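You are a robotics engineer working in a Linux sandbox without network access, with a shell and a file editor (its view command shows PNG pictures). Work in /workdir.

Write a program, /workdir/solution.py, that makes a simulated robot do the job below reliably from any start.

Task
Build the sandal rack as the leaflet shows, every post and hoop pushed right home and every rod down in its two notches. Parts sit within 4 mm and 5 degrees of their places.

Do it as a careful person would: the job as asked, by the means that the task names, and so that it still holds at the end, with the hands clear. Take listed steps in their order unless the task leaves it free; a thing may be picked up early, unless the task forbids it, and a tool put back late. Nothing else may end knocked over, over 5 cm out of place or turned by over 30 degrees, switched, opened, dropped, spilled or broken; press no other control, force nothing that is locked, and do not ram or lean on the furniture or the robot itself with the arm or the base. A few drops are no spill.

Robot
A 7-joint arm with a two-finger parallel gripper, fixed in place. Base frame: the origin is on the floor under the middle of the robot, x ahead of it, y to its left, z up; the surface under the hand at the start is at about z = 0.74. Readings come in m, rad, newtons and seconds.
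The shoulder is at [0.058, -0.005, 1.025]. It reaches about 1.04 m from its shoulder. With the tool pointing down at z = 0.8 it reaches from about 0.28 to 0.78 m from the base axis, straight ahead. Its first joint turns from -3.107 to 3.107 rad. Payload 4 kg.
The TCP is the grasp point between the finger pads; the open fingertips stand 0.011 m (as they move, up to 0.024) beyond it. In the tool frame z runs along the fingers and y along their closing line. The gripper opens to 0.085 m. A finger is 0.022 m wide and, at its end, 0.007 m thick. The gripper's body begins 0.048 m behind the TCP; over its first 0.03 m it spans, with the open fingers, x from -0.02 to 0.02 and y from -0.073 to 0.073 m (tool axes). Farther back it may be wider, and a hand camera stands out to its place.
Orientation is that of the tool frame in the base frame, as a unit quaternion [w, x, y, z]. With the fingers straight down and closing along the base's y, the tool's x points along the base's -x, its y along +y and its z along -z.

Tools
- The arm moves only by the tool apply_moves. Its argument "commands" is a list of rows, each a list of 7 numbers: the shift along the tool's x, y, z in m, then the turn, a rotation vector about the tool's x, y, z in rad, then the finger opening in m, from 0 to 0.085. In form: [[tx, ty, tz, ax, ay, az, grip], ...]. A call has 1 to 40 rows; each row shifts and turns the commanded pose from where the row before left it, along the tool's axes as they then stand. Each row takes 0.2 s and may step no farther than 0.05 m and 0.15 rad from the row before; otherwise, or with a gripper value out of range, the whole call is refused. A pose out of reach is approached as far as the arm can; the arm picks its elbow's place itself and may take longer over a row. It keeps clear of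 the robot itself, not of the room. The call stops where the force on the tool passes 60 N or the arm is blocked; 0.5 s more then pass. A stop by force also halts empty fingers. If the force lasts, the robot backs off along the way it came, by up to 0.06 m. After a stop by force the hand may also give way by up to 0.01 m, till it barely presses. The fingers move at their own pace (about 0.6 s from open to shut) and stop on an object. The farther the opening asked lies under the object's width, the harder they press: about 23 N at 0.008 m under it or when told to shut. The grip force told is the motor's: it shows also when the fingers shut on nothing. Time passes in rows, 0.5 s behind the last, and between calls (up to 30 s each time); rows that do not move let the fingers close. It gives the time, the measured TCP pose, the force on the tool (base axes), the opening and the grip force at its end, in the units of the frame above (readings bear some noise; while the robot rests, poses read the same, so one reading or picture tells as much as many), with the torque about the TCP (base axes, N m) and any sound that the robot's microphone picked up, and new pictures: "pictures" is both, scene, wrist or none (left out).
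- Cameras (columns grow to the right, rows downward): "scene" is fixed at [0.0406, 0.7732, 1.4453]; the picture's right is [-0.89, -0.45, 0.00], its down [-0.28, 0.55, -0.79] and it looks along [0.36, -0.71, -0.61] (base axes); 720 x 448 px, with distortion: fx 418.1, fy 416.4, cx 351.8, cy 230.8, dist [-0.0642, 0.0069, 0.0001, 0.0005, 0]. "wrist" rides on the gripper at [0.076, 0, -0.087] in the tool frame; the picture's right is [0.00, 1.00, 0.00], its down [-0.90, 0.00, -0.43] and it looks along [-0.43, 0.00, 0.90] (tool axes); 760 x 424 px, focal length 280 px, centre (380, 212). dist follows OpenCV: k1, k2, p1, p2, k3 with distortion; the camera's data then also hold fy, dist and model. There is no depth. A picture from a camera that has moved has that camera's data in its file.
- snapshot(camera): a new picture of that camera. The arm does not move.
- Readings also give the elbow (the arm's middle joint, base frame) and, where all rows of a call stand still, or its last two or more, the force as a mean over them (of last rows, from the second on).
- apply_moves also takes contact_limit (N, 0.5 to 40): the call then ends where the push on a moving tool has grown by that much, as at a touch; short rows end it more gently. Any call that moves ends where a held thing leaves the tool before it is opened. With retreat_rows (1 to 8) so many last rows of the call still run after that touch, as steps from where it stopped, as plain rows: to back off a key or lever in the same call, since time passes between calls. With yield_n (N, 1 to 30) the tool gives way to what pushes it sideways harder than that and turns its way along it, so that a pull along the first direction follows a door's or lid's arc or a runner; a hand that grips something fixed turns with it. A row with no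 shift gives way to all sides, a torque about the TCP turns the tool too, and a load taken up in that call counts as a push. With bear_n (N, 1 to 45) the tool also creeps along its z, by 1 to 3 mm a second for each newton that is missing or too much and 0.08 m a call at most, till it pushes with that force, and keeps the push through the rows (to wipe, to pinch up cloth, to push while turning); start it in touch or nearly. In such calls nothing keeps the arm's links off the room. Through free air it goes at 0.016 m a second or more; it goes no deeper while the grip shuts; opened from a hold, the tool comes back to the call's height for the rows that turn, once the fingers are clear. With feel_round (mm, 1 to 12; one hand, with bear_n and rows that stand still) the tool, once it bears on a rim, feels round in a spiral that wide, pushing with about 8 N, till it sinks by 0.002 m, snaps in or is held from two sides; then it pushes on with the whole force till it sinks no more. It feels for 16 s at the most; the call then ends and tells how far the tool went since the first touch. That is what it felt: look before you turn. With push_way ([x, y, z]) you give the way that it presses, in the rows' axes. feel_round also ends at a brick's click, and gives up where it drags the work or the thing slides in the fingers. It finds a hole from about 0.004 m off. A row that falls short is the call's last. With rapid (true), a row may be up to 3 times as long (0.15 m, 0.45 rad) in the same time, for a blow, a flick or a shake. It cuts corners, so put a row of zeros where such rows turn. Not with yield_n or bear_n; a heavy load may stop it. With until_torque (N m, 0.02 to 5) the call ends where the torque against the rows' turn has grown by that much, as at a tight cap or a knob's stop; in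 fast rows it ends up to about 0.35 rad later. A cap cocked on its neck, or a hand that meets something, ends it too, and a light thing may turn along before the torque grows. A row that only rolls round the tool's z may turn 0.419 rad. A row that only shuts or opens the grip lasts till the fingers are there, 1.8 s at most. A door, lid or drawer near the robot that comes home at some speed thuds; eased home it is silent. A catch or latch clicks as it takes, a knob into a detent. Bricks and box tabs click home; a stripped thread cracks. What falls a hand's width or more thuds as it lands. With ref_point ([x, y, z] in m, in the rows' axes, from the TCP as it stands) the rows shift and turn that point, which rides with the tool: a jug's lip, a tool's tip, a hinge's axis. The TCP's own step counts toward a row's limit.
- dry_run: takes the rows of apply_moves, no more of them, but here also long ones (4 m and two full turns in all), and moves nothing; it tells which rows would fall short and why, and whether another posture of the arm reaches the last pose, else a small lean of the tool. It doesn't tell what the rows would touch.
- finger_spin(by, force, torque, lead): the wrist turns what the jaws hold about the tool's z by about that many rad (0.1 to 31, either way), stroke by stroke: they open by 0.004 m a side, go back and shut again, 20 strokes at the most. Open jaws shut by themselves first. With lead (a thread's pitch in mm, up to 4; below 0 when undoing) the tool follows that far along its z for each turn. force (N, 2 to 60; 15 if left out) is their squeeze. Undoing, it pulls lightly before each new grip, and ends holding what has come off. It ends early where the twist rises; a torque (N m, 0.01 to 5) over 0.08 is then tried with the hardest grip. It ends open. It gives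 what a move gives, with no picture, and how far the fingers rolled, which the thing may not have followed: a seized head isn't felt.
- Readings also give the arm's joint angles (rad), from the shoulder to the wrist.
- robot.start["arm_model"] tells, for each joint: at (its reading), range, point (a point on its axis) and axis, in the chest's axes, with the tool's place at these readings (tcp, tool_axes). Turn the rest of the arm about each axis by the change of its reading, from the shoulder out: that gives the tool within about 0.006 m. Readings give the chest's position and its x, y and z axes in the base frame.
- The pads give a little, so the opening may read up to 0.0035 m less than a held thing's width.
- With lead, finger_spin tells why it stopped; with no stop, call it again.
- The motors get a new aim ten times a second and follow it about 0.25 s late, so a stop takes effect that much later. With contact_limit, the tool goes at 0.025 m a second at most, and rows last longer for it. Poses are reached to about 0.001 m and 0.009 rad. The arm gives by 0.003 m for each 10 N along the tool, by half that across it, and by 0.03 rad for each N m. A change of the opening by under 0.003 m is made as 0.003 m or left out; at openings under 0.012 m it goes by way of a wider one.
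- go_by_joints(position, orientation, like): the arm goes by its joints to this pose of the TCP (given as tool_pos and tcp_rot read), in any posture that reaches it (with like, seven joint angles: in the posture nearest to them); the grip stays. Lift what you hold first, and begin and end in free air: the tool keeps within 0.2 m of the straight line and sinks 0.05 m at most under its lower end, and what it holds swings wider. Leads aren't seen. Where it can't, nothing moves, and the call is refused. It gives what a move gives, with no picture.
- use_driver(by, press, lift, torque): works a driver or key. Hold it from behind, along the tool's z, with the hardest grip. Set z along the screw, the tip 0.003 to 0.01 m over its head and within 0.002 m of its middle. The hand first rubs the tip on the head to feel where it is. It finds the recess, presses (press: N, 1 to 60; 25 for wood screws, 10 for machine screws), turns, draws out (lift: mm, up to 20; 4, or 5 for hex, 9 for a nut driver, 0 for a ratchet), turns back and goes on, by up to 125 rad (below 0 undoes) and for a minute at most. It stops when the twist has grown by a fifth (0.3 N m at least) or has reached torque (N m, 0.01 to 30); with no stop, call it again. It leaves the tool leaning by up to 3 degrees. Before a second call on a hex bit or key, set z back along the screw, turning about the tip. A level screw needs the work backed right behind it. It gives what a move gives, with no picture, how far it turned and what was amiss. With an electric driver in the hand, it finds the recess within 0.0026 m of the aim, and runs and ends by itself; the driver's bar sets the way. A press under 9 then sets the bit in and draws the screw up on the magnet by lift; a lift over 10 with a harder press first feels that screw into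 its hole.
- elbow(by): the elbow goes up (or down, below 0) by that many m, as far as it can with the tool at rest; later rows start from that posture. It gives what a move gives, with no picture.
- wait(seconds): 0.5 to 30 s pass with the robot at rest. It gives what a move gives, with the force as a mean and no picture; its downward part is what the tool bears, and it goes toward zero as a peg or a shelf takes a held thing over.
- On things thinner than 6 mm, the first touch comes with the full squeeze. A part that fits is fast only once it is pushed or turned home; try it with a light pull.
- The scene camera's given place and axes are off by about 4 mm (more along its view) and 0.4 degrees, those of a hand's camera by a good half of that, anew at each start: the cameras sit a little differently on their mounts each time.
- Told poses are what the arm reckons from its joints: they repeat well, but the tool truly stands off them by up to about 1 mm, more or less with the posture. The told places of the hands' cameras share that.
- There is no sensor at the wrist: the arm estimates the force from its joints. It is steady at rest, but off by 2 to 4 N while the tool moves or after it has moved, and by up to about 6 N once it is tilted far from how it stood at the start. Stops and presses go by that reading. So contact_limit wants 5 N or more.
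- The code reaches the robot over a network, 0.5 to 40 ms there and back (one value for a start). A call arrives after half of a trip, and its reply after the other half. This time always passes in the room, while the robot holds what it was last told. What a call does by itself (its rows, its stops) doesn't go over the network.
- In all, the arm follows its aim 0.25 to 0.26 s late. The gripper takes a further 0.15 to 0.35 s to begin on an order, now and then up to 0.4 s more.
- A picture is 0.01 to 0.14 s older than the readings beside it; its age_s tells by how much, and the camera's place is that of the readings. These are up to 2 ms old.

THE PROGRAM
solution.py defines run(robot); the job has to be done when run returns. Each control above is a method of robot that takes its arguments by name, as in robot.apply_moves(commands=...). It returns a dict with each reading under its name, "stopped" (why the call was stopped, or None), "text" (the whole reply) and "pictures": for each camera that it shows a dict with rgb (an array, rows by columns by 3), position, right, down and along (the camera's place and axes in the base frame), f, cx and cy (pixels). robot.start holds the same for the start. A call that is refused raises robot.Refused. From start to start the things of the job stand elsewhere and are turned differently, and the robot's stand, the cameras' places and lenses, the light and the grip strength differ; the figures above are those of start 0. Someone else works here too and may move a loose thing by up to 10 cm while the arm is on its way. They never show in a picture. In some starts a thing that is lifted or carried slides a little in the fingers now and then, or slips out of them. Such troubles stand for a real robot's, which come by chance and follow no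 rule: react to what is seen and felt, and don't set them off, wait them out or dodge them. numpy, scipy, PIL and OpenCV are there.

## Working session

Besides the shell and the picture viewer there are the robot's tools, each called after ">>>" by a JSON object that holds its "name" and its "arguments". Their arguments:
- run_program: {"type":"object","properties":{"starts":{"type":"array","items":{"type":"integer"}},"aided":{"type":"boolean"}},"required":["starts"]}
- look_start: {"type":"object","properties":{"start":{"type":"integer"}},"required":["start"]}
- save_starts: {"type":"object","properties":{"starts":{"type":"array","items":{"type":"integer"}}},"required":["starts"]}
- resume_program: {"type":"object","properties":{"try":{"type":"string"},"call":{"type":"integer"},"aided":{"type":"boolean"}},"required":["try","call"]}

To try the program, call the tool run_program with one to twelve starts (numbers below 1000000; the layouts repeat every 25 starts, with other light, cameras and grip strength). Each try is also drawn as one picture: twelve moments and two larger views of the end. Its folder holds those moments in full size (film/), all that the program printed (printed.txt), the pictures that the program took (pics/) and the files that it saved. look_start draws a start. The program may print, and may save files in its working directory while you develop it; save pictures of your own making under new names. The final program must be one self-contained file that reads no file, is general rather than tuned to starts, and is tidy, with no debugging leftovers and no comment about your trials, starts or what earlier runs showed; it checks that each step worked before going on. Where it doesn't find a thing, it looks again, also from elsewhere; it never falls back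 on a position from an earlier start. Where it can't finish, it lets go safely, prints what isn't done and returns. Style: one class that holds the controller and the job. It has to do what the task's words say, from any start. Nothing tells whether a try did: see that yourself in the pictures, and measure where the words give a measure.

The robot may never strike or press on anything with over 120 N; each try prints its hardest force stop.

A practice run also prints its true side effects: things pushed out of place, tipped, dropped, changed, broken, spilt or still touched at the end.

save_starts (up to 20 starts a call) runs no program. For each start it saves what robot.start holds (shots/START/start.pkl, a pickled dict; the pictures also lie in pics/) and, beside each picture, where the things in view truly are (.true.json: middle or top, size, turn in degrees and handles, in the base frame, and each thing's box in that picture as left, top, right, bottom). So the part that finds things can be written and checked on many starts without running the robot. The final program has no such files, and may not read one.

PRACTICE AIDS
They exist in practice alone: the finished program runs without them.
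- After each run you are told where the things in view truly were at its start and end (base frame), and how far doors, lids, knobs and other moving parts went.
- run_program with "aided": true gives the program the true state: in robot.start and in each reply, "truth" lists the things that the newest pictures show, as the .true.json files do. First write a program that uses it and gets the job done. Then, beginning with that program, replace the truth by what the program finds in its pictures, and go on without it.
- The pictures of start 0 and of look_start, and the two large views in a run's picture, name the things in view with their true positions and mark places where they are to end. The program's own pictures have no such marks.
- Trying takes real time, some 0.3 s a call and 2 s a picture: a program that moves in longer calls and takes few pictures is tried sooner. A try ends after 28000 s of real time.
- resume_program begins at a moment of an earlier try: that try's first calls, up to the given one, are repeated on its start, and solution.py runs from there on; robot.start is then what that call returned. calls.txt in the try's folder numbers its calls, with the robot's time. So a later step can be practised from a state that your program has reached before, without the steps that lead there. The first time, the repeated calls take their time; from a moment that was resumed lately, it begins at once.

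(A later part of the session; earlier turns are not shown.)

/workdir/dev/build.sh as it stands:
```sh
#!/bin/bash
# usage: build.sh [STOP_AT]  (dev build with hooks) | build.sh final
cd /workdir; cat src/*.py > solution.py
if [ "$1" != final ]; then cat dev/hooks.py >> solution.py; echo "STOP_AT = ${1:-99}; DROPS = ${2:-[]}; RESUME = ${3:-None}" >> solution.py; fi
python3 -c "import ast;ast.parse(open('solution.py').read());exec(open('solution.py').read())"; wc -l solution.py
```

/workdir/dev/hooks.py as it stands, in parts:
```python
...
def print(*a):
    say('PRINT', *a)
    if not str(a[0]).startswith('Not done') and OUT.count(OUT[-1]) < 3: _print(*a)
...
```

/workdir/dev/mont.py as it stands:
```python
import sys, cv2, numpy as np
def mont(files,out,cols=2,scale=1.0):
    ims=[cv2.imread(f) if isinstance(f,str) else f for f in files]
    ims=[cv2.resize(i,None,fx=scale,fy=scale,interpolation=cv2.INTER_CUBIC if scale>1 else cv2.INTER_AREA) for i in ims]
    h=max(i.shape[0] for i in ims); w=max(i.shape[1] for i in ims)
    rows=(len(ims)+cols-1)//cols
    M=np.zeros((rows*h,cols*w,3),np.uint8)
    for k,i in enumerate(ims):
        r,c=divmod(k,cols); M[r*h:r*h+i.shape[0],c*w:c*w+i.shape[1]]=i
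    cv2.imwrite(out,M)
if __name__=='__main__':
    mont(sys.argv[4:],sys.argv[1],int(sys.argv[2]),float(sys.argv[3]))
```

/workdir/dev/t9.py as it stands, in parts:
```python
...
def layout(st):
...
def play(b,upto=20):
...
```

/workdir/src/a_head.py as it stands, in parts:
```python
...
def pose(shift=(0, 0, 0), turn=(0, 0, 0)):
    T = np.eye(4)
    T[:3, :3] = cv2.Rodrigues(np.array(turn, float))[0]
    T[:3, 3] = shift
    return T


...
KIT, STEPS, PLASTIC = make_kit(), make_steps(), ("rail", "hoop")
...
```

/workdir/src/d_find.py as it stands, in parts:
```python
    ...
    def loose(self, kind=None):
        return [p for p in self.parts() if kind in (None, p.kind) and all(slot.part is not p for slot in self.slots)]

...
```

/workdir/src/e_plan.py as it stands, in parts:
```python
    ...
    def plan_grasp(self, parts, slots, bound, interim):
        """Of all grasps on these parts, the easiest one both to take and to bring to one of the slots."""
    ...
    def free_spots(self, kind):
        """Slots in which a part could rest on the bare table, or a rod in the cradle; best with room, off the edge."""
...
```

```bash
cd /workdir; grep -n -A9 "g 4 RELAY  RAKE 0.016 cost 32.8" runs/040_start9/trace.txt | grep -v "fit [0-9]* rail" | cut -c1-150 | head -40; grep -n -B9 "did not get round" runs/040_start9/trace.txt | sed -n 1,10p | cut -c1-150; echo; grep -A14 -m2 SETUP runs/040_start7/trace.txt | cut -c1-150; grep -B3 -A3 "inspect \[1.  3.7\]" runs/040_start9/trace.txt | cut -c1-150
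```

```text
547:    plan [483.6  55.8 753. ] g 4 RELAY  RAKE 0.016 cost 32.8 tilt 0 [-0.   0.5  0.2]
548-    probe 404 10 left [-1.2  0.4 -1. ] z 840.2 F [1.8, 0.4, -0.7]  gap 0.036
549-    fit 252 post [209] [-0.7, -3.7, 0.0, -0.0, 0.0, 1.0] 0.88 87
550-    fit 253 post [159, 209, 209] [-0.5, -4.3, 0.0, 0.0, -0.0, 4.9] 0.61 99
551-    probe 406 8 left [0.5 0.2 2.4] z 780.6 F [-0.3, -0.7, 6.9]  gap 0.036
552-    probe 408 8 left [0.3 4.3 2.8] z 781.0 F [1.7, -0.1, 2.4] stop gap 0.036
553-    probe 410 8 left [ 0.1  3.8 10.2] z 781.3 F [2.1, 0.2, 0.0] stop gap 0.036
554-PRINT Setback: the fingers did not get round a post.
555-    fit 254 base [217, 218, 219] [0.0, 0.0, 0.0, 0.0, 0.0, 0.4] 0.81 1573
556-    fit 255 hoop [217, 218, 219] [0.2, -0.4, 0.1, 6.4, 7.1, -0.5] 0.91 923
--
576:    plan [482.8  27.5 753. ] g 4 RELAY  RAKE 0.016 cost 32.8 tilt 0 [-0.   0.5  0.1]
577-    probe 421 10 left [-0.7 -0.2  0.1] z 841.3 F [1.9, -0.8, -0.8]  gap 0.0356
578-    fit 273 post [220] [-0.1, 1.9, 0.0, 0.0, 0.0, 0.3] 0.42 -17
579-    fit 274 post [220] [-0.4, -0.4, 0.0, 0.0, 0.0, 4.6] 0.71 48
580-    fit 275 post [219, 220, 220] [-0.0, 2.8, 0.0, -0.0, -0.0, -0.1] 0.65 103
581-    probe 423 8 left [0.8 0.1 2.7] z 780.9 F [1.4, -1.5, 6.1]  gap 0.0356
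582-    probe 425 8 left [1.2 0.2 0.4] z 778.6 F [1.6, -1.5, -1.7]  gap 0.0356
583-    probe 426 8 left [-1.1  0.  -0.2] z 771.0 F [1.5, -0.2, -1.1]  gap 0.0356
584-    probe 428 30 left [-0.2 -0.2 -0.5] z 810.6 F [1.0, 0.7, -3.3]  gap 0.0157
585-    fit 276 post [222] [0.0, 0.0, -0.0, -0.1, -0.0, -0.0] 0.82 104
545-  laid [ 415.1 -518.8  762.1] [-0.0, 0.01, 1.0] [([0.416, -0.519, 0.762], 0)]
546-SLOT 5 rail call 402 view 209 t 1350.4
547-    plan [483.6  55.8 753. ] g 4 RELAY  RAKE 0.016 cost 32.8 tilt 0 [-0.   0.5  0.2]
548-    probe 404 10 left [-1.2  0.4 -1. ] z 840.2 F [1.8, 0.4, -0.7]  gap 0.036
549-    fit 252 post [209] [-0.7, -3.7, 0.0, -0.0, 0.0, 1.0] 0.88 87
550-    fit 253 post [159, 209, 209] [-0.5, -4.3, 0.0, 0.0, -0.0, 4.9] 0.61 99
551-    probe 406 8 left [0.5 0.2 2.4] z 780.6 F [-0.3, -0.7, 6.9]  gap 0.036
552-    probe 408 8 left [0.3 4.3 2.8] z 781.0 F [1.7, -0.1, 2.4] stop gap 0.036
553-    probe 410 8 left [ 0.1  3.8 10.2] z 781.3 F [2.1, 0.2, 0.0] stop gap 0.036
554:PRINT Setback: the fingers did not get round a post.

  SETUP 9
SLOT 0 post call 13 view 13 t 52.6
    probe 15 10 left [0.7 0.5 0.6] z 871.6 F [-0.4, 3.4, 1.2]  gap 0.056
    fit 9 post [13] [-0.1, 0.4, -0.6, 4.8, 3.7, -0.1] 0.84 75
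    fit 10 post [8, 13, 13] [0.2, 0.7, -0.4, 12.1, -1.3, -0.0] 0.87 274
    probe 17 8 left [-4.9 -8.4 12. ] z 828.4 F [0.2, 3.0, -0.2] stop gap 0.0564
    fit 11 base [21, 22, 23] [-0.4, -0.0, 0.0, 0.0, 0.0, 0.0] 0.92 1507
    fit 12 hoop [21, 22, 23] [0.0, -0.1, -0.2, 3.4, -0.1, 0.8] 0.91 785
    fit 13 hoop [21, 22, 23] [0.1, -0.1, 0.1, 3.5, -8.5, -2.3] 0.9 627
    fit 14 rail [21, 22, 23] [-0.1, -0.1, 0.1, -0.9, -1.3, -0.6] 0.93 728
    fit 15 rail [21, 22, 23] [-0.2, 0.1, 0.0, 1.1, 0.0, 1.2] 0.92 1141
    fit 16 rail [21, 22, 23] [-0.2, 0.2, -0.0, 0.6, -0.5, -0.1] 0.94 1228
    fit 17 rail [21, 22, 23] [-0.4, 0.6, -0.2, 2.0, 0.4, -1.2] 0.84 361
    fit 18 rod [21, 22, 23] [-0.1, 0.0, 0.2, -0.9, -0.1, 0.0] 0.93 258
    fit 19 rod [21, 22, 23] [0.1, 0.1, -0.1, 0.4, -0.0, -0.4] 0.95 486
--
  SETUP 9
SLOT 0 post call 26 view 24 t 120.9
    SHORT 28 rm can: row 1 [-2.4, 0.867, -1.063, 2.168, -0.81, 0.522, 3.054]
    probe 29 10 left [ 0.5 -0.   0.6] z 871.4 F [-0.4, 3.2, 2.4]  gap 0.0564
    fit 32 post [24] [0.2, 0.4, -0.4, -1.3, -0.2, 0.0] 0.66 41
    fit 33 post [23, 24, 24] [0.3, 0.4, -0.8, -1.6, -3.0, 0.0] 0.73 187
    probe 31 8 left [-5.1 10.7 15.3] z 831.8 F [-0.1, 2.5, -0.4] stop gap 0.0564
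    fit 34 base [32, 33, 34] [0.3, 0.0, 0.0, 0.0, 0.0, -0.5] 0.93 1509
    fit 35 hoop [32, 33, 34] [0.1, -0.0, 0.2, -1.8, 4.6, 1.4] 0.91 605
    fit 36 hoop [32, 33, 34] [0.0, 0.0, 0.1, -1.5, 11.0, 3.5] 0.92 521
    fit 37 rail [32, 33, 34] [0.0, 0.0, -0.1, -3.5, 0.2, 0.4] 0.95 976
    fit 38 rail [32, 33, 34] [-0.0, -0.1, 0.1, 1.4, 1.7, -1.0] 0.9 1332
    fit 39 rail [32, 33, 34] [0.0, -0.4, 0.0, -1.7, 0.4, 0.5] 0.9 1025
    fit 40 rail [32, 33, 34] [0.3, -0.2, 0.0, 0.1, -0.8, 0.5] 0.87 566
    fit 41 rod [32, 33, 34] [0.2, 0.1, 0.3, -1.8, -0.2, 0.2] 0.95 217
    fit 338 rod [279, 280] [-0.4, -0.6, -0.5, -1.5, 0.0, 2.1] 0.75 152
    fit 339 rod [279, 280] [-0.8, -0.7, -3.8, -12.9, 0.0, 0.3] 0.76 165
    fit 340 rod [279, 280] [-0.8, -0.6, -9.2, -13.7, 0.0, 0.5] 0.75 161
  inspect [1.  3.7]
    TRUE rack base [0.484, -0.128, 0.755] -90.0 0 [0.74, 0.771]
SLOT 9 post call 542 view 281 t 1844.9
    plan [ 473. -404.  800.] g 0    0.016 cost 0.0 tilt 0 [-0.  1.  0.]
```

```bash
cd /workdir/dev; export OMP_NUM_THREADS=1; (timeout 560 python3 t48.py 1 rail 4 6 > /tmp/a.txt 2>&1 &); timeout 280 python3 t48.py 2 post 9 6 > /tmp/b.txt 2>&1; timeout 280 python3 t48.py 3 hoop 18 4 > /tmp/c.txt 2>&1; cat /tmp/a.txt /tmp/b.txt /tmp/c.txt; cd ..; dev/build.sh final; awk 'length>120' solution.py; python3 -m pyflakes solution.py 2>&1 | head
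```

```text
2 S0.98NONE[ 0.79 -0.66]gap75(0s) S0.33-8.8-D-2.6-E-0.6-(26s) S0.44-14.8-U-0.0-(28s) S0.93-5.0-E-0.6-(27s) D0.41-2.6-E-0.6-(2s) S0.70-2.2-S-4.0-E-0.6-(34s)
13 S0.82-6.8-E-0.6-(27s) S0.29-2.6-E-0.6-(3s) D0.58-2.2-D-2.6-E-0.6-(26s) S0.32-6.8-E-0.6-(24s) D0.21-4.6-E-2.6-(30s) S0.79-8.4-S-6.6-E-0.6-(52s)
2 S0.36-3.6-E-0.0-(4s) S0.73-3.2-S-3.0-E-0.0-(60s) S0.72-3.2-S-3.0-E-0.0-(55s) S0.74-9.0-E-0.0-(2s) S0.74-9.0-E-0.0-(2s) S0.44-3.0-E-0.0-(4s)
13 S0.83NONE[ 0.53 -0.68]gap60(0s) S0.25-3.0-E-0.0-(3s) S0.66-9.0-E-0.0-(3s) S0.21-3.0-E-0.0-(3s) S0.85NONE[ 0.75 -0.49]gap69(0s) S0.85-9.0-E-0.0-(3s)
20 S0.86-3.0-E-0.0-(3s) S0.66-3.0-S-3.0-E-0.0-(62s) S0.59NONE[0.64 0.1 ]gap15(1s) S0.84NONE[ 0.65 -0.61]gap88(0s) S0.67-3.0-E-0.0-(4s) S0.69-3.0-E-0.0-(4s)
2 S0.76-3.0-S-3.6-U-0.0-(13s) S0.88-4.0-U-0.0-(2s) S0.60-3.6-U-0.0-(2s) S0.73-3.0-S-4.0-U-0.0-(10s)
13 S0.89-3.6-S-3.6-U-0.0-(18s) S0.61-3.2-S-3.6-U-0.0-(12s) S0.30-3.0-S-3.6-U-0.0-(17s) S0.74-3.6-U-0.0-(2s)
20 S0.67-3.6-U-0.0-(2s) S0.58-4.0-U-0.0-(2s) S0.81-3.6-U-0.0-(2s) S0.87-3.6-S-3.6-U-0.0-(16s)
1472 solution.py
python3.13: No module named pyflakes
```

```bash
cd /workdir/dev; export OMP_NUM_THREADS=1; cat > t67.py <<'E'
from t9 import *
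b=layout(13); play(b,9); slot=b.slots[9]; part=b.loose('post')[0]
for r in (.74,.78,.82,.86,.9):
    row=[]
    for a in range(0,91,15):
        part.pose=pose((.06,0,.739),-0.68*Z)@pose((r,0,0),np.radians(a)*Z)@KIT['post'].rests[1]
        oth=b.things; b.things=[t for t in oth if t.kind!='rail' or t.pose[2,3]>.8]
        p=b.plan_grasp([part],b.free_spots('post'),np.inf,True); b.things=oth
        row.append(f'{p.grasp.cost:.0f}' if p.part else '-')
    print(r,row,flush=True)
E
timeout 500 python3 t67.py; diff /tmp/src_tow/f_job.py /tmp/src_v8/f_job.py | grep -n -i -A22 "def tow" | head -50
```

```text
0.74 ['3', '3', '3', '3', '3', '3', '9']
0.78 ['3', '3', '3', '3', '3', '9', '9']
0.82 ['3', '3', '4', '3', '9', '9', '-']
0.86 ['4', '4', '3', '3', '9', '9', '-']
0.9 ['4', '5', '3', '-', '-', '-', '-']
35:<     def tow(self, motion):
36-<         """Draws the held part along just above the table, and sets it down level even if the pads have turned it."""
37-<         part = self.held
38-<         part.pose = motion @ part.pose
39-<         self.move([raised(self.tool, 0.015)])
40-<         self.probe(raised(part.pose @ inv(part.grip), 0.015), 10, 0.005)
41-<         if self.gap < self.grasp.width + 0.003:
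42-<             part.grip = self.squeezed(part.kind, part.grip, self.grasp)
43-<             self.probe(raised(part.pose @ inv(part.grip), 0.015), 10, 0.005)
44-<         self.probe(raised(self.tool, -0.025), 5)
45-<         self.let_go()
46-<         part.views = [self.view]
47-<         part.pose = self.fit(part, part.views, (0.004, 0.004, 0.003, 0.05, 0.02, 0.04)).pose
48-< 
49-65d54
50-<         part.grip = self.squeezed(part.kind, part.grip, self.grasp)
51-67c56,57
52-<         self.measure_grip()
53----
54->         square = self.square_up()
55->         self.measure_grip([self.view])
56-69c59
57-<         if abs(self.gap - self.grasp.width) > 0.004 or match.share < 0.5 - 0.1 * part.failures:
```

```bash
cd /workdir; rm -rf /tmp/src_v9; cp -r src /tmp/src_v9; dev/build.sh final; grep -n -i -E "truth|debug|hooks|open\(|pickle" solution.py; md5sum solution.py
```

```text
1472 solution.py
853a3ed53a83eef274bf054fc4e5d06c  solution.py
```

>>> {"name": "run_program", "arguments": {"starts": [7014,7015,7016,7017,7018,7019,7020,7021,7022,7023,7024,7025]}}

```text
start 7014: the program ran to its end; ended at 1146 s after 360 calls; force stops 0; side effects: none; picture: runs/041_start7014/film.png
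truly, at the start (base frame, m): rack base middle [0.506, -0.103, 0.755], turned -81.0 degrees; short post middle [0.333, -0.395, 0.806], turned -90.0 degrees; short post middle [0.333, -0.445, 0.806], turned -90.0 degrees; short post middle [0.333, -0.495, 0.806], turned -90.0 degrees; short post middle [0.333, -0.545, 0.806], turned -90.0 degrees; side rail middle [0.672, -0.37, 0.762], turned -106.0 degrees; side rail middle [0.316, -0.204, 0.762], turned -172.0 degrees; shelf rod middle [0.27, 0.267, 0.749], turned -91.0 degrees; shelf rod middle [0.34, 0.342, 0.758], turned -92.0 degrees; shelf rod middle [0.408, 0.34, 0.758], turned -90.0 degrees; short post middle [0.387, -0.395, 0.806], turned -90.0 degrees; short post middle [0.387, -0.445, 0.806], turned -90.0 degrees; short post middle [0.387, -0.495, 0.806], turned -90.0 degrees; short post middle [0.387, -0.545, 0.806], turned -90.0 degrees; side rail middle [0.508, -0.483, 0.762], turned -61.0 degrees; side rail middle [0.546, -0.605, 0.762], turned 83.0 degrees
truly, at the end (base frame, m): rack base middle [0.506, -0.103, 0.755], turned -81.0 degrees; short post middle [0.397, 0.042, 0.929], turned -36.0 degrees; short post middle [0.615, -0.248, 0.929], turned -58.0 degrees; short post middle [0.397, 0.042, 0.805], turned 9.0 degrees; short post middle [0.615, -0.247, 0.805], turned -58.0 degrees; side rail middle [0.481, 0.055, 0.867], turned -81.0 degrees; side rail middle [0.531, -0.261, 0.991], turned -81.0 degrees; shelf rod middle [0.457, -0.112, 1.008], turned 99.0 degrees; shelf rod middle [0.556, -0.094, 0.884], turned 99.0 degrees; shelf rod middle [0.457, -0.111, 0.884], turned 99.0 degrees; short post middle [0.565, 0.069, 0.929], turned -58.0 degrees; short post middle [0.447, -0.274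, 0.929], turned -58.0 degrees; short post middle [0.565, 0.068, 0.805], turned -36.0 degrees; short post middle [0.447, -0.274, 0.805], turned -59.0 degrees; side rail middle [0.531, -0.261, 0.867], turned -81.0 degrees; side rail middle [0.481, 0.055, 0.991], turned 99.0 degrees
The rack is built.

start 7015: the program ran to its end; ended at 1239 s after 382 calls; force stops 0; side effects: none; picture: runs/041_start7015/film.png
truly, at the start (base frame, m): rack base middle [0.488, -0.065, 0.755], turned -97.0 degrees; short post middle [0.333, -0.395, 0.806], turned -90.0 degrees; short post middle [0.333, -0.445, 0.806], turned -90.0 degrees; short post middle [0.333, -0.495, 0.806], turned -90.0 degrees; side rail middle [0.563, -0.541, 0.762], turned 85.0 degrees; side rail middle [0.583, -0.373, 0.762], turned -129.0 degrees; shelf rod middle [0.296, 0.248, 0.758], turned -85.0 degrees; shelf rod middle [0.363, 0.34, 0.758], turned -90.0 degrees; shelf rod middle [0.408, 0.34, 0.758], turned -90.0 degrees; short post middle [0.387, -0.395, 0.806], turned -90.0 degrees; short post middle [0.387, -0.445, 0.806], turned -90.0 degrees; short post middle [0.387, -0.495, 0.806], turned -90.0 degrees; short post middle [0.387, -0.545, 0.806], turned -90.0 degrees; side rail middle [0.548, -0.479, 0.762], turned -89.0 degrees; side rail middle [0.518, -0.634, 0.762], turned -69.0 degrees; shelf rod middle [0.453, 0.34, 0.758], turned -90.0 degrees
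truly, at the end (base frame, m): rack base middle [0.486, -0.065, 0.755], turned -97.0 degrees; short post middle [0.382, -0.213, 0.929], turned -75.0 degrees; short post middle [0.422, 0.105, 0.805], turned 15.0 degrees; short post middle [0.422, 0.105, 0.929], turned -1.0 degrees; short post middle [0.551, -0.234, 0.805], turned -65.0 degrees; side rail middle [0.467, -0.224, 0.991], turned 83.0 degrees; side rail middle [0.467, -0.224, 0.867], turned -97.0 degrees; shelf rod middle [0.437, -0.057, 1.008], turned 83.0 degrees; shelf rod middle [0.537, -0.071, 0.884], turned 83.0 degrees; shelf rod middle [0.436, -0.059, 0.884], turned 83.0 degrees; short post middle [0.551, -0.235, 0.929], turned -97.0 degrees; short post middle [0.591, 0.084, 0.805], turned -30.0 degrees; short post middle [0.591, 0.084, 0.929], turned -52.0 degrees; short post middle [0.382, -0.213, 0.805], turned -52.0 degrees; side rail middle [0.506, 0.094, 0.867], turned -97.0 degrees; side rail middle [0.507, 0.094, 0.991], turned -97.0 degrees
The rack is built.

start 7016: the program ran to its end; ended at 1181 s after 385 calls; force stops 0; side effects: none; picture: runs/041_start7016/film.png
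truly, at the start (base frame, m): rack base middle [0.459, -0.028, 0.755], turned 7.0 degrees; short post middle [0.333, -0.345, 0.806], turned -90.0 degrees; short post middle [0.333, -0.395, 0.806], turned -90.0 degrees; short post middle [0.333, -0.445, 0.806], turned -90.0 degrees; short post middle [0.333, -0.495, 0.806], turned -90.0 degrees; side rail middle [0.481, -0.278, 0.762], turned 93.0 degrees; side rail middle [0.617, -0.368, 0.762], turned -103.0 degrees; shelf rod middle [0.292, 0.423, 0.754], turned -87.0 degrees; shelf rod middle [0.363, 0.39, 0.758], turned -90.0 degrees; shelf rod middle [0.408, 0.39, 0.758], turned -90.0 degrees; short post middle [0.387, -0.345, 0.806], turned -90.0 degrees; short post middle [0.387, -0.395, 0.806], turned -90.0 degrees; short post middle [0.387, -0.445, 0.806], turned -90.0 degrees; short post middle [0.387, -0.495, 0.806], turned -90.0 degrees; side rail middle [0.63, -0.597, 0.762], turned 84.0 degrees; side rail middle [0.528, -0.495, 0.762], turned -72.0 degrees
truly, at the end (base frame, m): rack base middle [0.459, -0.028, 0.755], turned 7.0 degrees; short post middle [0.29, 0.037, 0.805], turned -16.0 degrees; short post middle [0.29, 0.037, 0.929], turned -15.0 degrees; short post middle [0.607, 0.076, 0.929], turned -15.0 degrees; short post middle [0.607, 0.076, 0.805], turned 7.0 degrees; side rail middle [0.3, -0.047, 0.867], turned 7.0 degrees; side rail middle [0.618, -0.008, 0.867], turned -173.0 degrees; shelf rod middle [0.464, -0.078, 0.884], turned -173.0 degrees; shelf rod middle [0.453, 0.022, 0.884], turned -173.0 degrees; shelf rod middle [0.466, -0.078, 1.008], turned -173.0 degrees; short post middle [0.31, -0.132, 0.805], turned -83.0 degrees; short post middle [0.311, -0.132, 0.929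], turned -84.0 degrees; short post middle [0.628, -0.093, 0.929], turned -83.0 degrees; short post middle [0.628, -0.093, 0.805], turned -60.0 degrees; side rail middle [0.618, -0.009, 0.991], turned -173.0 degrees; side rail middle [0.3, -0.047, 0.991], turned -173.0 degrees
The rack is built.

start 7017: the program ran to its end; ended at 1449 s after 429 calls; force stops 0; side effects: none; picture: runs/041_start7017/film.png
truly, at the start (base frame, m): rack base middle [0.465, -0.138, 0.755], turned -86.0 degrees; short post middle [0.283, -0.445, 0.806], turned -90.0 degrees; short post middle [0.283, -0.495, 0.806], turned -90.0 degrees; short post middle [0.283, -0.545, 0.806], turned -90.0 degrees; short post middle [0.283, -0.595, 0.806], turned -90.0 degrees; side rail middle [0.264, -0.294, 0.762], turned 1.0 degrees; side rail middle [0.638, -0.543, 0.762], turned -95.0 degrees; shelf rod middle [0.224, 0.251, 0.749], turned -92.0 degrees; shelf rod middle [0.313, 0.29, 0.758], turned -90.0 degrees; shelf rod middle [0.358, 0.29, 0.758], turned -90.0 degrees; short post middle [0.337, -0.445, 0.806], turned -90.0 degrees; short post middle [0.337, -0.495, 0.806], turned -90.0 degrees; short post middle [0.337, -0.545, 0.806], turned -90.0 degrees; short post middle [0.337, -0.595, 0.806], turned -90.0 degrees; side rail middle [0.426, -0.482, 0.762], turned -171.0 degrees; side rail middle [0.592, -0.409, 0.762], turned 102.0 degrees
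truly, at the end (base frame, m): rack base middle [0.465, -0.138, 0.755], turned -86.0 degrees; side rail middle [0.455, 0.022, 0.867], turned 94.0 degrees; side rail middle [0.455, 0.022, 0.991], turned -86.0 degrees; shelf rod middle [0.515, -0.136, 0.884], turned 94.0 degrees; shelf rod middle [0.466, -0.138, 1.008], turned 94.0 degrees; shelf rod middle [0.516, -0.135, 1.008], turned 94.0 degrees; short post middle [0.56, -0.292, 0.805], turned -86.0 degrees; short post middle [0.56, -0.292, 0.929], turned -108.0 degrees; short post middle [0.37, 0.016, 0.805], turned 12.0 degrees; short post middle [0.37, 0.016, 0.929], turned -12.0 degrees; side rail middle [0.476, -0.297, 0.867], turned -86.0 degrees; side rail middle [0.476, -0.298, 0.991], turned 94.0 degrees; shelf rod middle [0.416, -0.142, 0.884], turned 94.0 degrees; shelf rod middle [0.465, -0.138, 0.884], turned 94.0 degrees; shelf rod middle [0.416, -0.142, 1.008], turned 94.0 degrees; end hoop middle [0.475, -0.298, 1.033], turned -86.0 degrees
Setback: a rail slipped out of the fingers.
The rack is built.

start 7018: the program ran to its end; ended at 1295 s after 398 calls; force stops 0; side effects: none; picture: runs/041_start7018/film.png
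truly, at the start (base frame, m): rack base middle [0.471, 0.026, 0.755], turned -79.0 degrees; short post middle [0.333, -0.295, 0.806], turned -90.0 degrees; short post middle [0.333, -0.345, 0.806], turned -90.0 degrees; short post middle [0.333, -0.395, 0.806], turned -90.0 degrees; short post middle [0.333, -0.445, 0.806], turned -90.0 degrees; side rail middle [0.507, -0.221, 0.762], turned -96.0 degrees; side rail middle [0.72, -0.284, 0.762], turned 89.0 degrees; shelf rod middle [0.272, 0.406, 0.749], turned -95.0 degrees; shelf rod middle [0.364, 0.44, 0.758], turned -90.0 degrees; shelf rod middle [0.409, 0.44, 0.758], turned -90.0 degrees; short post middle [0.387, -0.295, 0.806], turned -90.0 degrees; short post middle [0.387, -0.345, 0.806], turned -90.0 degrees; short post middle [0.387, -0.395, 0.806], turned -90.0 degrees; short post middle [0.387, -0.445, 0.806], turned -90.0 degrees; side rail middle [0.607, -0.433, 0.762], turned -31.0 degrees; side rail middle [0.399, -0.522, 0.762], turned -75.0 degrees
truly, at the end (base frame, m): rack base middle [0.47, 0.027, 0.755], turned -79.0 degrees; short post middle [0.357, 0.169, 0.929], turned -12.0 degrees; short post middle [0.584, -0.115, 0.929], turned -50.0 degrees; short post middle [0.357, 0.168, 0.805], turned 33.0 degrees; short post middle [0.584, -0.115, 0.805], turned -57.0 degrees; side rail middle [0.5, -0.13, 0.867], turned -79.0 degrees; side rail middle [0.441, 0.184, 0.991], turned 100.0 degrees; shelf rod middle [0.47, 0.027, 0.884], turned 101.0 degrees; shelf rod middle [0.519, 0.035, 0.884], turned 101.0 degrees; shelf rod middle [0.422, 0.017, 0.884], turned 101.0 degrees; short post middle [0.524, 0.199, 0.929], turned -27.0 degrees; short post middle [0.417, -0.146, 0.929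], turned -34.0 degrees; short post middle [0.524, 0.199, 0.805], turned -12.0 degrees; short post middle [0.417, -0.146, 0.805], turned -34.0 degrees; side rail middle [0.5, -0.13, 0.991], turned 101.0 degrees; side rail middle [0.441, 0.184, 0.867], turned -80.0 degrees
Setback: the fingers did not get round a rail.
The rack is built.

start 7019: the program ran to its end; ended at 1712 s after 486 calls; force stops 0; side effects: none; picture: runs/041_start7019/film.png
truly, at the start (base frame, m): rack base middle [0.49, -0.123, 0.755], turned -96.0 degrees; short post middle [0.283, -0.445, 0.806], turned -90.0 degrees; short post middle [0.283, -0.495, 0.806], turned -90.0 degrees; short post middle [0.283, -0.545, 0.806], turned -90.0 degrees; short post middle [0.283, -0.595, 0.806], turned -90.0 degrees; side rail middle [0.493, -0.383, 0.762], turned -80.0 degrees; side rail middle [0.549, -0.483, 0.762], turned -103.0 degrees; shelf rod middle [0.233, 0.257, 0.749], turned -91.0 degrees; shelf rod middle [0.314, 0.29, 0.758], turned -90.0 degrees; shelf rod middle [0.359, 0.29, 0.758], turned -90.0 degrees; short post middle [0.337, -0.445, 0.806], turned -90.0 degrees; short post middle [0.337, -0.495, 0.806], turned -90.0 degrees; short post middle [0.337, -0.545, 0.806], turned -90.0 degrees; short post middle [0.337, -0.595, 0.806], turned -90.0 degrees; side rail middle [0.664, -0.669, 0.762], turned -167.0 degrees; side rail middle [0.357, -0.689, 0.762], turned 88.0 degrees
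truly, at the end (base frame, m): rack base middle [0.488, -0.123, 0.755], turned -96.0 degrees; short post middle [0.421, 0.045, 0.805], turned 4.0 degrees; short post middle [0.387, -0.273, 0.805], turned -29.0 degrees; short post middle [0.556, -0.291, 0.929], turned -73.0 degrees; short post middle [0.59, 0.027, 0.929], turned -73.0 degrees; side rail middle [0.472, -0.282, 0.867], turned -96.0 degrees; side rail middle [0.506, 0.036, 0.867], turned -96.0 degrees; shelf rod middle [0.538, -0.129, 0.884], turned 84.0 degrees; shelf rod middle [0.439, -0.119, 1.008], turned 84.0 degrees; shelf rod middle [0.488, -0.124, 1.008], turned 84.0 degrees; short post middle [0.59, 0.027, 0.805], turned -73.0 degrees; short post middle [0.556, -0.291, 0.805], turned -74.0 degrees; short post middle [0.387, -0.273, 0.929], turned -73.0 degrees; short post middle [0.421, 0.044, 0.929], turned -6.0 degrees; side rail middle [0.506, 0.036, 0.991], turned -96.0 degrees; side rail middle [0.472, -0.283, 0.991], turned 84.0 degrees
Setback: a rod slipped out of the fingers.
Setback: the fingers did not get round a rail.
Setback: a rod slipped out of the fingers.
Setback: a rod slipped out of the fingers.
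The rack is built.

start 7020: the program ran to its end; ended at 1976 s after 658 calls; force stops 0; side effects: none; picture: runs/041_start7020/film.png
truly, at the start (base frame, m): rack base middle [0.457, -0.009, 0.755], turned -90.0 degrees; short post middle [0.333, -0.345, 0.806], turned -90.0 degrees; short post middle [0.333, -0.395, 0.806], turned -90.0 degrees; short post middle [0.333, -0.445, 0.806], turned -90.0 degrees; short post middle [0.333, -0.495, 0.806], turned -90.0 degrees; side rail middle [0.622, -0.269, 0.762], turned 111.0 degrees; side rail middle [0.436, -0.345, 0.762], turned -180.0 degrees; shelf rod middle [0.288, 0.336, 0.749], turned -90.0 degrees; shelf rod middle [0.363, 0.39, 0.758], turned -90.0 degrees; shelf rod middle [0.408, 0.39, 0.758], turned -90.0 degrees; short post middle [0.387, -0.345, 0.806], turned -90.0 degrees; short post middle [0.387, -0.395, 0.806], turned -90.0 degrees; short post middle [0.387, -0.445, 0.806], turned -90.0 degrees; short post middle [0.387, -0.495, 0.806], turned -90.0 degrees; side rail middle [0.701, -0.416, 0.762], turned 120.0 degrees; side rail middle [0.63, -0.573, 0.762], turned -97.0 degrees
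truly, at the end (base frame, m): rack base middle [0.456, -0.01, 0.755], turned -90.0 degrees; short post middle [0.371, -0.17, 0.805], turned -45.0 degrees; short post middle [0.371, 0.149, 0.805], turned 0.0 degrees; short post middle [0.372, -0.171, 0.929], turned -55.0 degrees; short post middle [0.372, 0.149, 0.929], turned 13.0 degrees; side rail middle [0.456, -0.17, 0.867], turned 90.0 degrees; side rail middle [0.456, 0.15, 0.867], turned -90.0 degrees; shelf rod middle [0.457, -0.011, 0.884], turned 90.0 degrees; shelf rod middle [0.407, -0.012, 0.884], turned 90.0 degrees; shelf rod middle [0.506, -0.011, 1.008], turned 90.0 degrees; short post middle [0.541, -0.17, 0.805], turned -68.0 degrees; short post middle [0.541, 0.15, 0.805], turned -22.0 degrees; short post middle [0.542, -0.17, 0.929], turned -56.0 degrees; short post middle [0.542, 0.15, 0.929], turned -45.0 degrees; side rail middle [0.457, -0.171, 0.991], turned 90.0 degrees; side rail middle [0.457, 0.15, 0.991], turned -89.0 degrees
Setback: a rail sat askew in the fingers.
Setback: a hoop would not go in.
Setback: a hoop slipped out of the fingers.
The rack is built.

start 7021: the program ran to its end; ended at 1775 s after 534 calls; force stops 0; side effects: none; picture: runs/041_start7021/film.png
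truly, at the start (base frame, m): rack base middle [0.414, -0.12, 0.755], turned -97.0 degrees; short post middle [0.283, -0.445, 0.806], turned -90.0 degrees; short post middle [0.283, -0.495, 0.806], turned -90.0 degrees; short post middle [0.283, -0.545, 0.806], turned -90.0 degrees; short post middle [0.283, -0.595, 0.806], turned -90.0 degrees; side rail middle [0.522, -0.356, 0.762], turned -87.0 degrees; side rail middle [0.514, -0.523, 0.762], turned 95.0 degrees; shelf rod middle [0.221, 0.215, 0.749], turned -90.0 degrees; shelf rod middle [0.29, 0.291, 0.758], turned -88.0 degrees; shelf rod middle [0.358, 0.29, 0.758], turned -90.0 degrees; short post middle [0.337, -0.445, 0.806], turned -90.0 degrees; short post middle [0.337, -0.495, 0.806], turned -90.0 degrees; short post middle [0.337, -0.545, 0.806], turned -90.0 degrees; short post middle [0.337, -0.595, 0.806], turned -90.0 degrees; side rail middle [0.378, -0.439, 0.762], turned 3.0 degrees; side rail middle [0.504, -0.667, 0.762], turned 77.0 degrees
truly, at the end (base frame, m): rack base middle [0.414, -0.12, 0.755], turned -97.0 degrees; short post middle [0.35, 0.05, 0.929], turned 159.0 degrees; short post middle [0.309, -0.268, 0.805], turned -98.0 degrees; short post middle [0.35, 0.05, 0.805], turned -30.0 degrees; short post middle [0.309, -0.268, 0.929], turned -120.0 degrees; side rail middle [0.393, -0.279, 0.867], turned -97.0 degrees; side rail middle [0.435, 0.039, 0.867], turned -97.0 degrees; shelf rod middle [0.415, -0.12, 1.008], turned 83.0 degrees; shelf rod middle [0.464, -0.127, 0.884], turned 83.0 degrees; shelf rod middle [0.413, -0.12, 0.884], turned 83.0 degrees; short post middle [0.477, -0.29, 0.805], turned -75.0 degrees; short post middle [0.519, 0.028, 0.805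], turned -7.0 degrees; short post middle [0.478, -0.29, 0.929], turned -29.0 degrees; short post middle [0.519, 0.028, 0.929], turned -30.0 degrees; side rail middle [0.435, 0.039, 0.991], turned -97.0 degrees; side rail middle [0.394, -0.279, 0.991], turned 82.0 degrees
Setback: a post slipped out of the fingers.
Setback: a post is not where it was.
Setback: a rail sat askew in the fingers.
Setback: the fingers did not get round a rail.
The rack is built.

start 7022: the program ran to its end; ended at 1138 s after 366 calls; force stops 0; side effects: none; picture: runs/041_start7022/film.png
truly, at the start (base frame, m): rack base middle [0.489, -0.086, 0.755], turned -84.0 degrees; short post middle [0.283, -0.395, 0.806], turned -90.0 degrees; short post middle [0.283, -0.445, 0.806], turned -90.0 degrees; short post middle [0.283, -0.495, 0.806], turned -90.0 degrees; short post middle [0.283, -0.545, 0.806], turned -90.0 degrees; side rail middle [0.483, -0.345, 0.762], turned -76.0 degrees; side rail middle [0.636, -0.413, 0.762], turned -90.0 degrees; shelf rod middle [0.233, 0.302, 0.749], turned -92.0 degrees; shelf rod middle [0.314, 0.34, 0.758], turned -90.0 degrees; shelf rod middle [0.359, 0.34, 0.758], turned -90.0 degrees; short post middle [0.337, -0.395, 0.806], turned -90.0 degrees; short post middle [0.337, -0.445, 0.806], turned -90.0 degrees; short post middle [0.337, -0.495, 0.806], turned -90.0 degrees; short post middle [0.337, -0.545, 0.806], turned -90.0 degrees; side rail middle [0.499, -0.477, 0.762], turned -85.0 degrees; side rail middle [0.611, -0.617, 0.762], turned 14.0 degrees
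truly, at the end (base frame, m): rack base middle [0.489, -0.086, 0.755], turned -84.0 degrees; short post middle [0.389, 0.064, 0.929], turned -16.0 degrees; short post middle [0.421, -0.254, 0.929], turned -39.0 degrees; short post middle [0.421, -0.254, 0.805], turned -39.0 degrees; short post middle [0.389, 0.064, 0.805], turned -17.0 degrees; side rail middle [0.505, -0.245, 0.867], turned -84.0 degrees; side rail middle [0.505, -0.245, 0.991], turned -84.0 degrees; shelf rod middle [0.44, -0.091, 1.008], turned 96.0 degrees; shelf rod middle [0.44, -0.09, 0.884], turned 96.0 degrees; shelf rod middle [0.49, -0.085, 0.884], turned 96.0 degrees; short post middle [0.558, 0.082, 0.929], turned -62.0 degrees; short post middle [0.59, -0.237, 0.929], turned -62.0 degrees; short post middle [0.59, -0.237, 0.805], turned -62.0 degrees; short post middle [0.558, 0.082, 0.805], turned -62.0 degrees; side rail middle [0.473, 0.073, 0.867], turned -84.0 degrees; side rail middle [0.474, 0.073, 0.991], turned 96.0 degrees
The rack is built.

start 7023: the program ran to its end; ended at 1219 s after 395 calls; force stops 0; side effects: none; picture: runs/041_start7023/film.png
truly, at the start (base frame, m): rack base middle [0.447, -0.04, 0.755], turned -177.0 degrees; short post middle [0.333, -0.445, 0.806], turned -90.0 degrees; short post middle [0.333, -0.495, 0.806], turned -90.0 degrees; short post middle [0.333, -0.545, 0.806], turned -90.0 degrees; short post middle [0.333, -0.595, 0.806], turned -90.0 degrees; side rail middle [0.546, -0.379, 0.762], turned 88.0 degrees; side rail middle [0.551, -0.585, 0.762], turned 74.0 degrees; shelf rod middle [0.318, 0.29, 0.758], turned -90.0 degrees; shelf rod middle [0.363, 0.29, 0.758], turned -90.0 degrees;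 shelf rod middle [0.408, 0.29, 0.758], turned -90.0 degrees; short post middle [0.387, -0.445, 0.806], turned -90.0 degrees; short post middle [0.387, -0.495, 0.806], turned -90.0 degrees; short post middle [0.387, -0.545, 0.806], turned -90.0 degrees; short post middle [0.387, -0.595, 0.806], turned -90.0 degrees; side rail middle [0.295, -0.626, 0.762], turned -179.0 degrees; side rail middle [0.664, -0.714, 0.762], turned -117.0 degrees
truly, at the end (base frame, m): rack base middle [0.447, -0.038, 0.755], turned -176.0 degrees; short post middle [0.601, 0.057, 0.805], turned -19.0 degrees; short post middle [0.282, 0.037, 0.805], turned 26.0 degrees; short post middle [0.293, -0.133, 0.929], turned -64.0 degrees; short post middle [0.613, -0.113, 0.929], turned -87.0 degrees; side rail middle [0.288, -0.048, 0.867], turned 4.0 degrees; side rail middle [0.607, -0.028, 0.867], turned -176.0 degrees; shelf rod middle [0.446, -0.038, 0.884], turned -176.0 degrees; shelf rod middle [0.444, 0.012, 0.884], turned -176.0 degrees; shelf rod middle [0.45, -0.088, 1.008], turned -177.0 degrees; short post middle [0.612, -0.112, 0.805], turned -86.0 degrees; short post middle [0.602, 0.057, 0.929], turned -19.0 degrees; side rail middle [0.288, -0.048, 0.991], turned -176.0 degrees; side rail middle [0.607, -0.028, 0.991], turned 4.0 degrees; shelf rod middle [0.445, 0.012, 1.008], turned -176.0 degrees; shelf rod middle [0.447, -0.038, 1.008], turned -177.0 degrees
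The rack is built.

start 7024: the program ran to its end; ended at 1279 s after 400 calls; force stops 0; side effects: none; picture: runs/041_start7024/film.png
truly, at the start (base frame, m): rack base middle [0.498, -0.016, 0.755], turned 91.0 degrees; short post middle [0.333, -0.345, 0.806], turned -90.0 degrees; short post middle [0.333, -0.395, 0.806], turned -90.0 degrees; short post middle [0.333, -0.445, 0.806], turned -90.0 degrees; short post middle [0.333, -0.495, 0.806], turned -90.0 degrees; side rail middle [0.464, -0.279, 0.762], turned 99.0 degrees; side rail middle [0.656, -0.389, 0.762], turned 104.0 degrees; shelf rod middle [0.283, 0.426, 0.749], turned -93.0 degrees; shelf rod middle [0.363, 0.39, 0.758], turned -90.0 degrees; shelf rod middle [0.408, 0.39, 0.758], turned -90.0 degrees; short post middle [0.387, -0.345, 0.806], turned -90.0 degrees; short post middle [0.387, -0.395, 0.806], turned -90.0 degrees; short post middle [0.387, -0.445, 0.806], turned -90.0 degrees; short post middle [0.387, -0.495, 0.806], turned -90.0 degrees; side rail middle [0.661, -0.198, 0.762], turned -171.0 degrees; side rail middle [0.507, -0.528, 0.762], turned 37.0 degrees
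truly, at the end (base frame, m): rack base middle [0.497, -0.015, 0.755], turned 91.0 degrees; short post middle [0.41, 0.144, 0.929], turned -22.0 degrees; short post middle [0.414, -0.176, 0.929], turned -22.0 degrees; short post middle [0.414, -0.176, 0.805], turned -22.0 degrees; short post middle [0.41, 0.144, 0.805], turned 1.0 degrees; side rail middle [0.495, 0.145, 0.867], turned 91.0 degrees; side rail middle [0.495, 0.145, 0.991], turned 90.0 degrees; shelf rod middle [0.547, -0.013, 0.884], turned 91.0 degrees; shelf rod middle [0.498, -0.014, 0.884], turned 91.0 degrees; shelf rod middle [0.447, -0.016, 0.884], turned 91.0 degrees; short post middle [0.58, 0.146, 0.929], turned -45.0 degrees; short post middle [0.584, -0.174, 0.929], turned -67.0 degrees; short post middle [0.584, -0.174, 0.805], turned -66.0 degrees; short post middle [0.58, 0.146, 0.805], turned -44.0 degrees; side rail middle [0.499, -0.175, 0.867], turned -89.0 degrees; side rail middle [0.499, -0.175, 0.991], turned 91.0 degrees
The rack is built.

start 7025: the program ran to its end; ended at 1452 s after 440 calls; force stops 0; side effects: none; picture: runs/041_start7025/film.png
truly, at the start (base frame, m): rack base middle [0.52, -0.15, 0.755], turned -83.0 degrees; short post middle [0.333, -0.445, 0.806], turned -90.0 degrees; short post middle [0.333, -0.495, 0.806], turned -90.0 degrees; short post middle [0.333, -0.545, 0.806], turned -90.0 degrees; short post middle [0.333, -0.595, 0.806], turned -90.0 degrees; side rail middle [0.33, -0.255, 0.762], turned 4.0 degrees; side rail middle [0.647, -0.448, 0.762], turned 104.0 degrees; shelf rod middle [0.318, 0.29, 0.758], turned -90.0 degrees; shelf rod middle [0.363, 0.29, 0.758], turned -90.0 degrees; shelf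 rod middle [0.408, 0.29, 0.758], turned -90.0 degrees; short post middle [0.387, -0.445, 0.806], turned -90.0 degrees; short post middle [0.387, -0.495, 0.806], turned -90.0 degrees; short post middle [0.387, -0.545, 0.806], turned -90.0 degrees; short post middle [0.387, -0.595, 0.806], turned -90.0 degrees; side rail middle [0.542, -0.538, 0.762], turned -101.0 degrees; side rail middle [0.553, -0.669, 0.762], turned 127.0 degrees
truly, at the end (base frame, m): rack base middle [0.519, -0.15, 0.755], turned -83.0 degrees; short post middle [0.454, -0.319, 0.805], turned -60.0 degrees; short post middle [0.415, -0.001, 0.805], turned -15.0 degrees; short post middle [0.454, -0.319, 0.929], turned -61.0 degrees; short post middle [0.584, 0.02, 0.929], turned -60.0 degrees; side rail middle [0.499, 0.009, 0.867], turned -83.0 degrees; side rail middle [0.539, -0.309, 0.991], turned 97.0 degrees; shelf rod middle [0.519, -0.15, 0.884], turned 97.0 degrees; shelf rod middle [0.568, -0.143, 0.884], turned 97.0 degrees; shelf rod middle [0.469, -0.156, 0.884], turned 97.0 degrees; short post middle [0.623, -0.298, 0.805], turned -82.0 degrees; short post middle [0.583, 0.02, 0.805], turned -38.0 degrees; short post middle [0.623, -0.298, 0.929], turned -82.0 degrees; short post middle [0.415, -0.002, 0.929], turned -15.0 degrees; side rail middle [0.538, -0.309, 0.867], turned -83.0 degrees; side rail middle [0.499, 0.009, 0.991], turned -83.0 degrees
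Setback: the fingers did not get round a rail.
The rack is built.
```

```bash
cd /workdir/dev; md5sum ../solution.py; cat t54.py; ls ../runs/041_start7020 ../runs/041_start7020/film; python3 t54.py 041
```

```text
853a3ed53a83eef274bf054fc4e5d06c  ../solution.py
"""first and last film frame overlaid: red = only at the start, cyan = only at the end"""
import cv2,glob,numpy as np,sys
from mont import mont
ims=[]
for r in sorted(sum((glob.glob(f'../runs/{p}*') for p in sys.argv[1:]),[])):
    F=sorted(glob.glob(r+'/film/*.png')); a,b=(cv2.imread(f,0) for f in (F[0],F[-1]))
    im=cv2.resize(np.dstack([b,b,a])[:,:560],None,fx=.45,fy=.45,interpolation=cv2.INTER_AREA); cv2.putText(im,r.split('/')[-1].replace('start',''),(3,14),0,0.45,(0,255,255),1); ims.append(im)
mont(ims,'../pics/a.png',6)
../runs/041_start7020:
calls.txt
film
film.png
pics
printed.txt
solution.py

../runs/041_start7020/film:
00_0s.png
01_84s.png
02_125s.png
03_205s.png
04_326s.png
05_460s.png
06_719s.png
07_933s.png
08_1159s.png
09_1426s.png
10_1667s.png
11_1976s.png
```

View /workdir/pics/a.png

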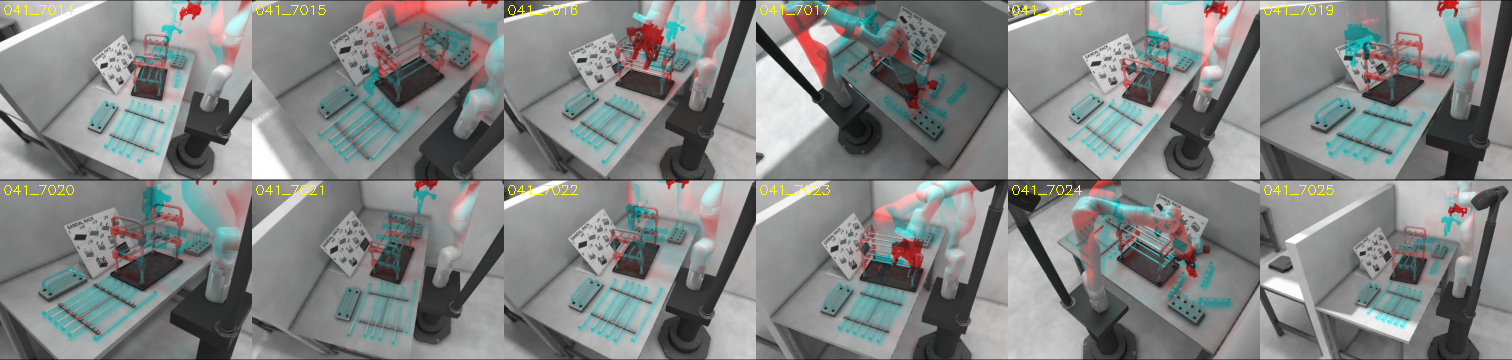

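View /workdir/runs/041_start7020/film.png

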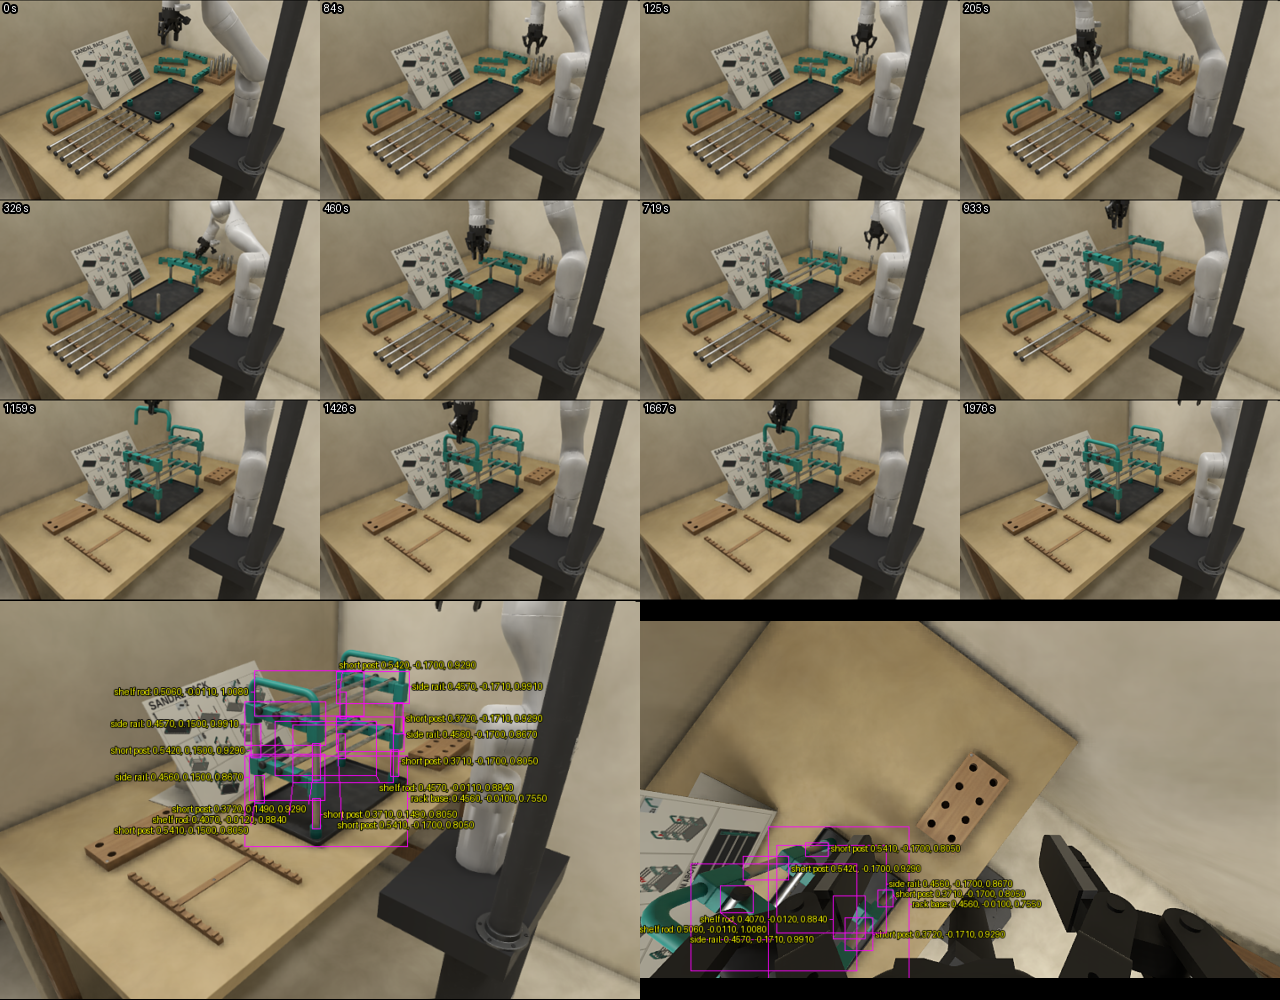

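```bash
cd /workdir; ls runs/041_start7020/pics | tail -24 | tr '\n' ' '; ls runs/041_start7020/pics | wc -l; f=$(ls runs/041_start7020/pics/*.json | tail -1); cat $f | head -c 900; cat dev/t49.py
```

```text
706_wrist.json 706_wrist.png 707_wrist.json 707_wrist.png 710_wrist.json 710_wrist.png 711_wrist.json 711_wrist.png 713_wrist.json 713_wrist.png 714_wrist.json 714_wrist.png 715_wrist.json 715_wrist.png 716_wrist.json 716_wrist.png 717_wrist.json 717_wrist.png 718_wrist.json 718_wrist.png 719_wrist.json 719_wrist.png 720_wrist.json 720_wrist.png 524
{"position": [0.376, -0.4239, 1.2634], "right": [-0.8006, -0.5991, 0.0082], "down": [-0.5991, 0.8006, 0.0061], "along": [-0.0103, -0.0, -0.9999], "f": 280.3, "cx": 380.0, "cy": 212.0, "age_s": 0.03}"""views of an unaided try"""
from off import *
def shots(run):
    for f in sorted(glob.glob(f'/workdir/runs/{run}/pics/*_wrist.json')):
        w=json.load(open(f)); w['file']=f[:-4]+'png'; w['n']=int(f.split('/')[-1][:3]); yield w
def vw(w,gap=.085): w=dict(w); w['rgb']=cv2.imread(w['file'])[:,:,::-1]; v=mkview(w,gap); v.id=w['n']; return v
if __name__=='__main__':
    W=list(shots(sys.argv[1]))
    if len(sys.argv)==3: print(*[f"{w['n']}:{np.array(w['position'])}" for w in W if w['n']>int(sys.argv[2])][:70])
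    else:
        ims=[]
        for n in sys.argv[3:]:
            im=cv2.resize(cv2.imread([w for w in W if w['n']==int(n)][0]['file']),None,fx=float(sys.argv[2]),fy=float(sys.argv[2])); cv2.putText(im,n,(5,20),0,0.7,(255,0,255),2); ims.append(im)
        mont(ims,'/workdir/pics/a.png',2 if float(sys.argv[2])>.7 else 3)
```

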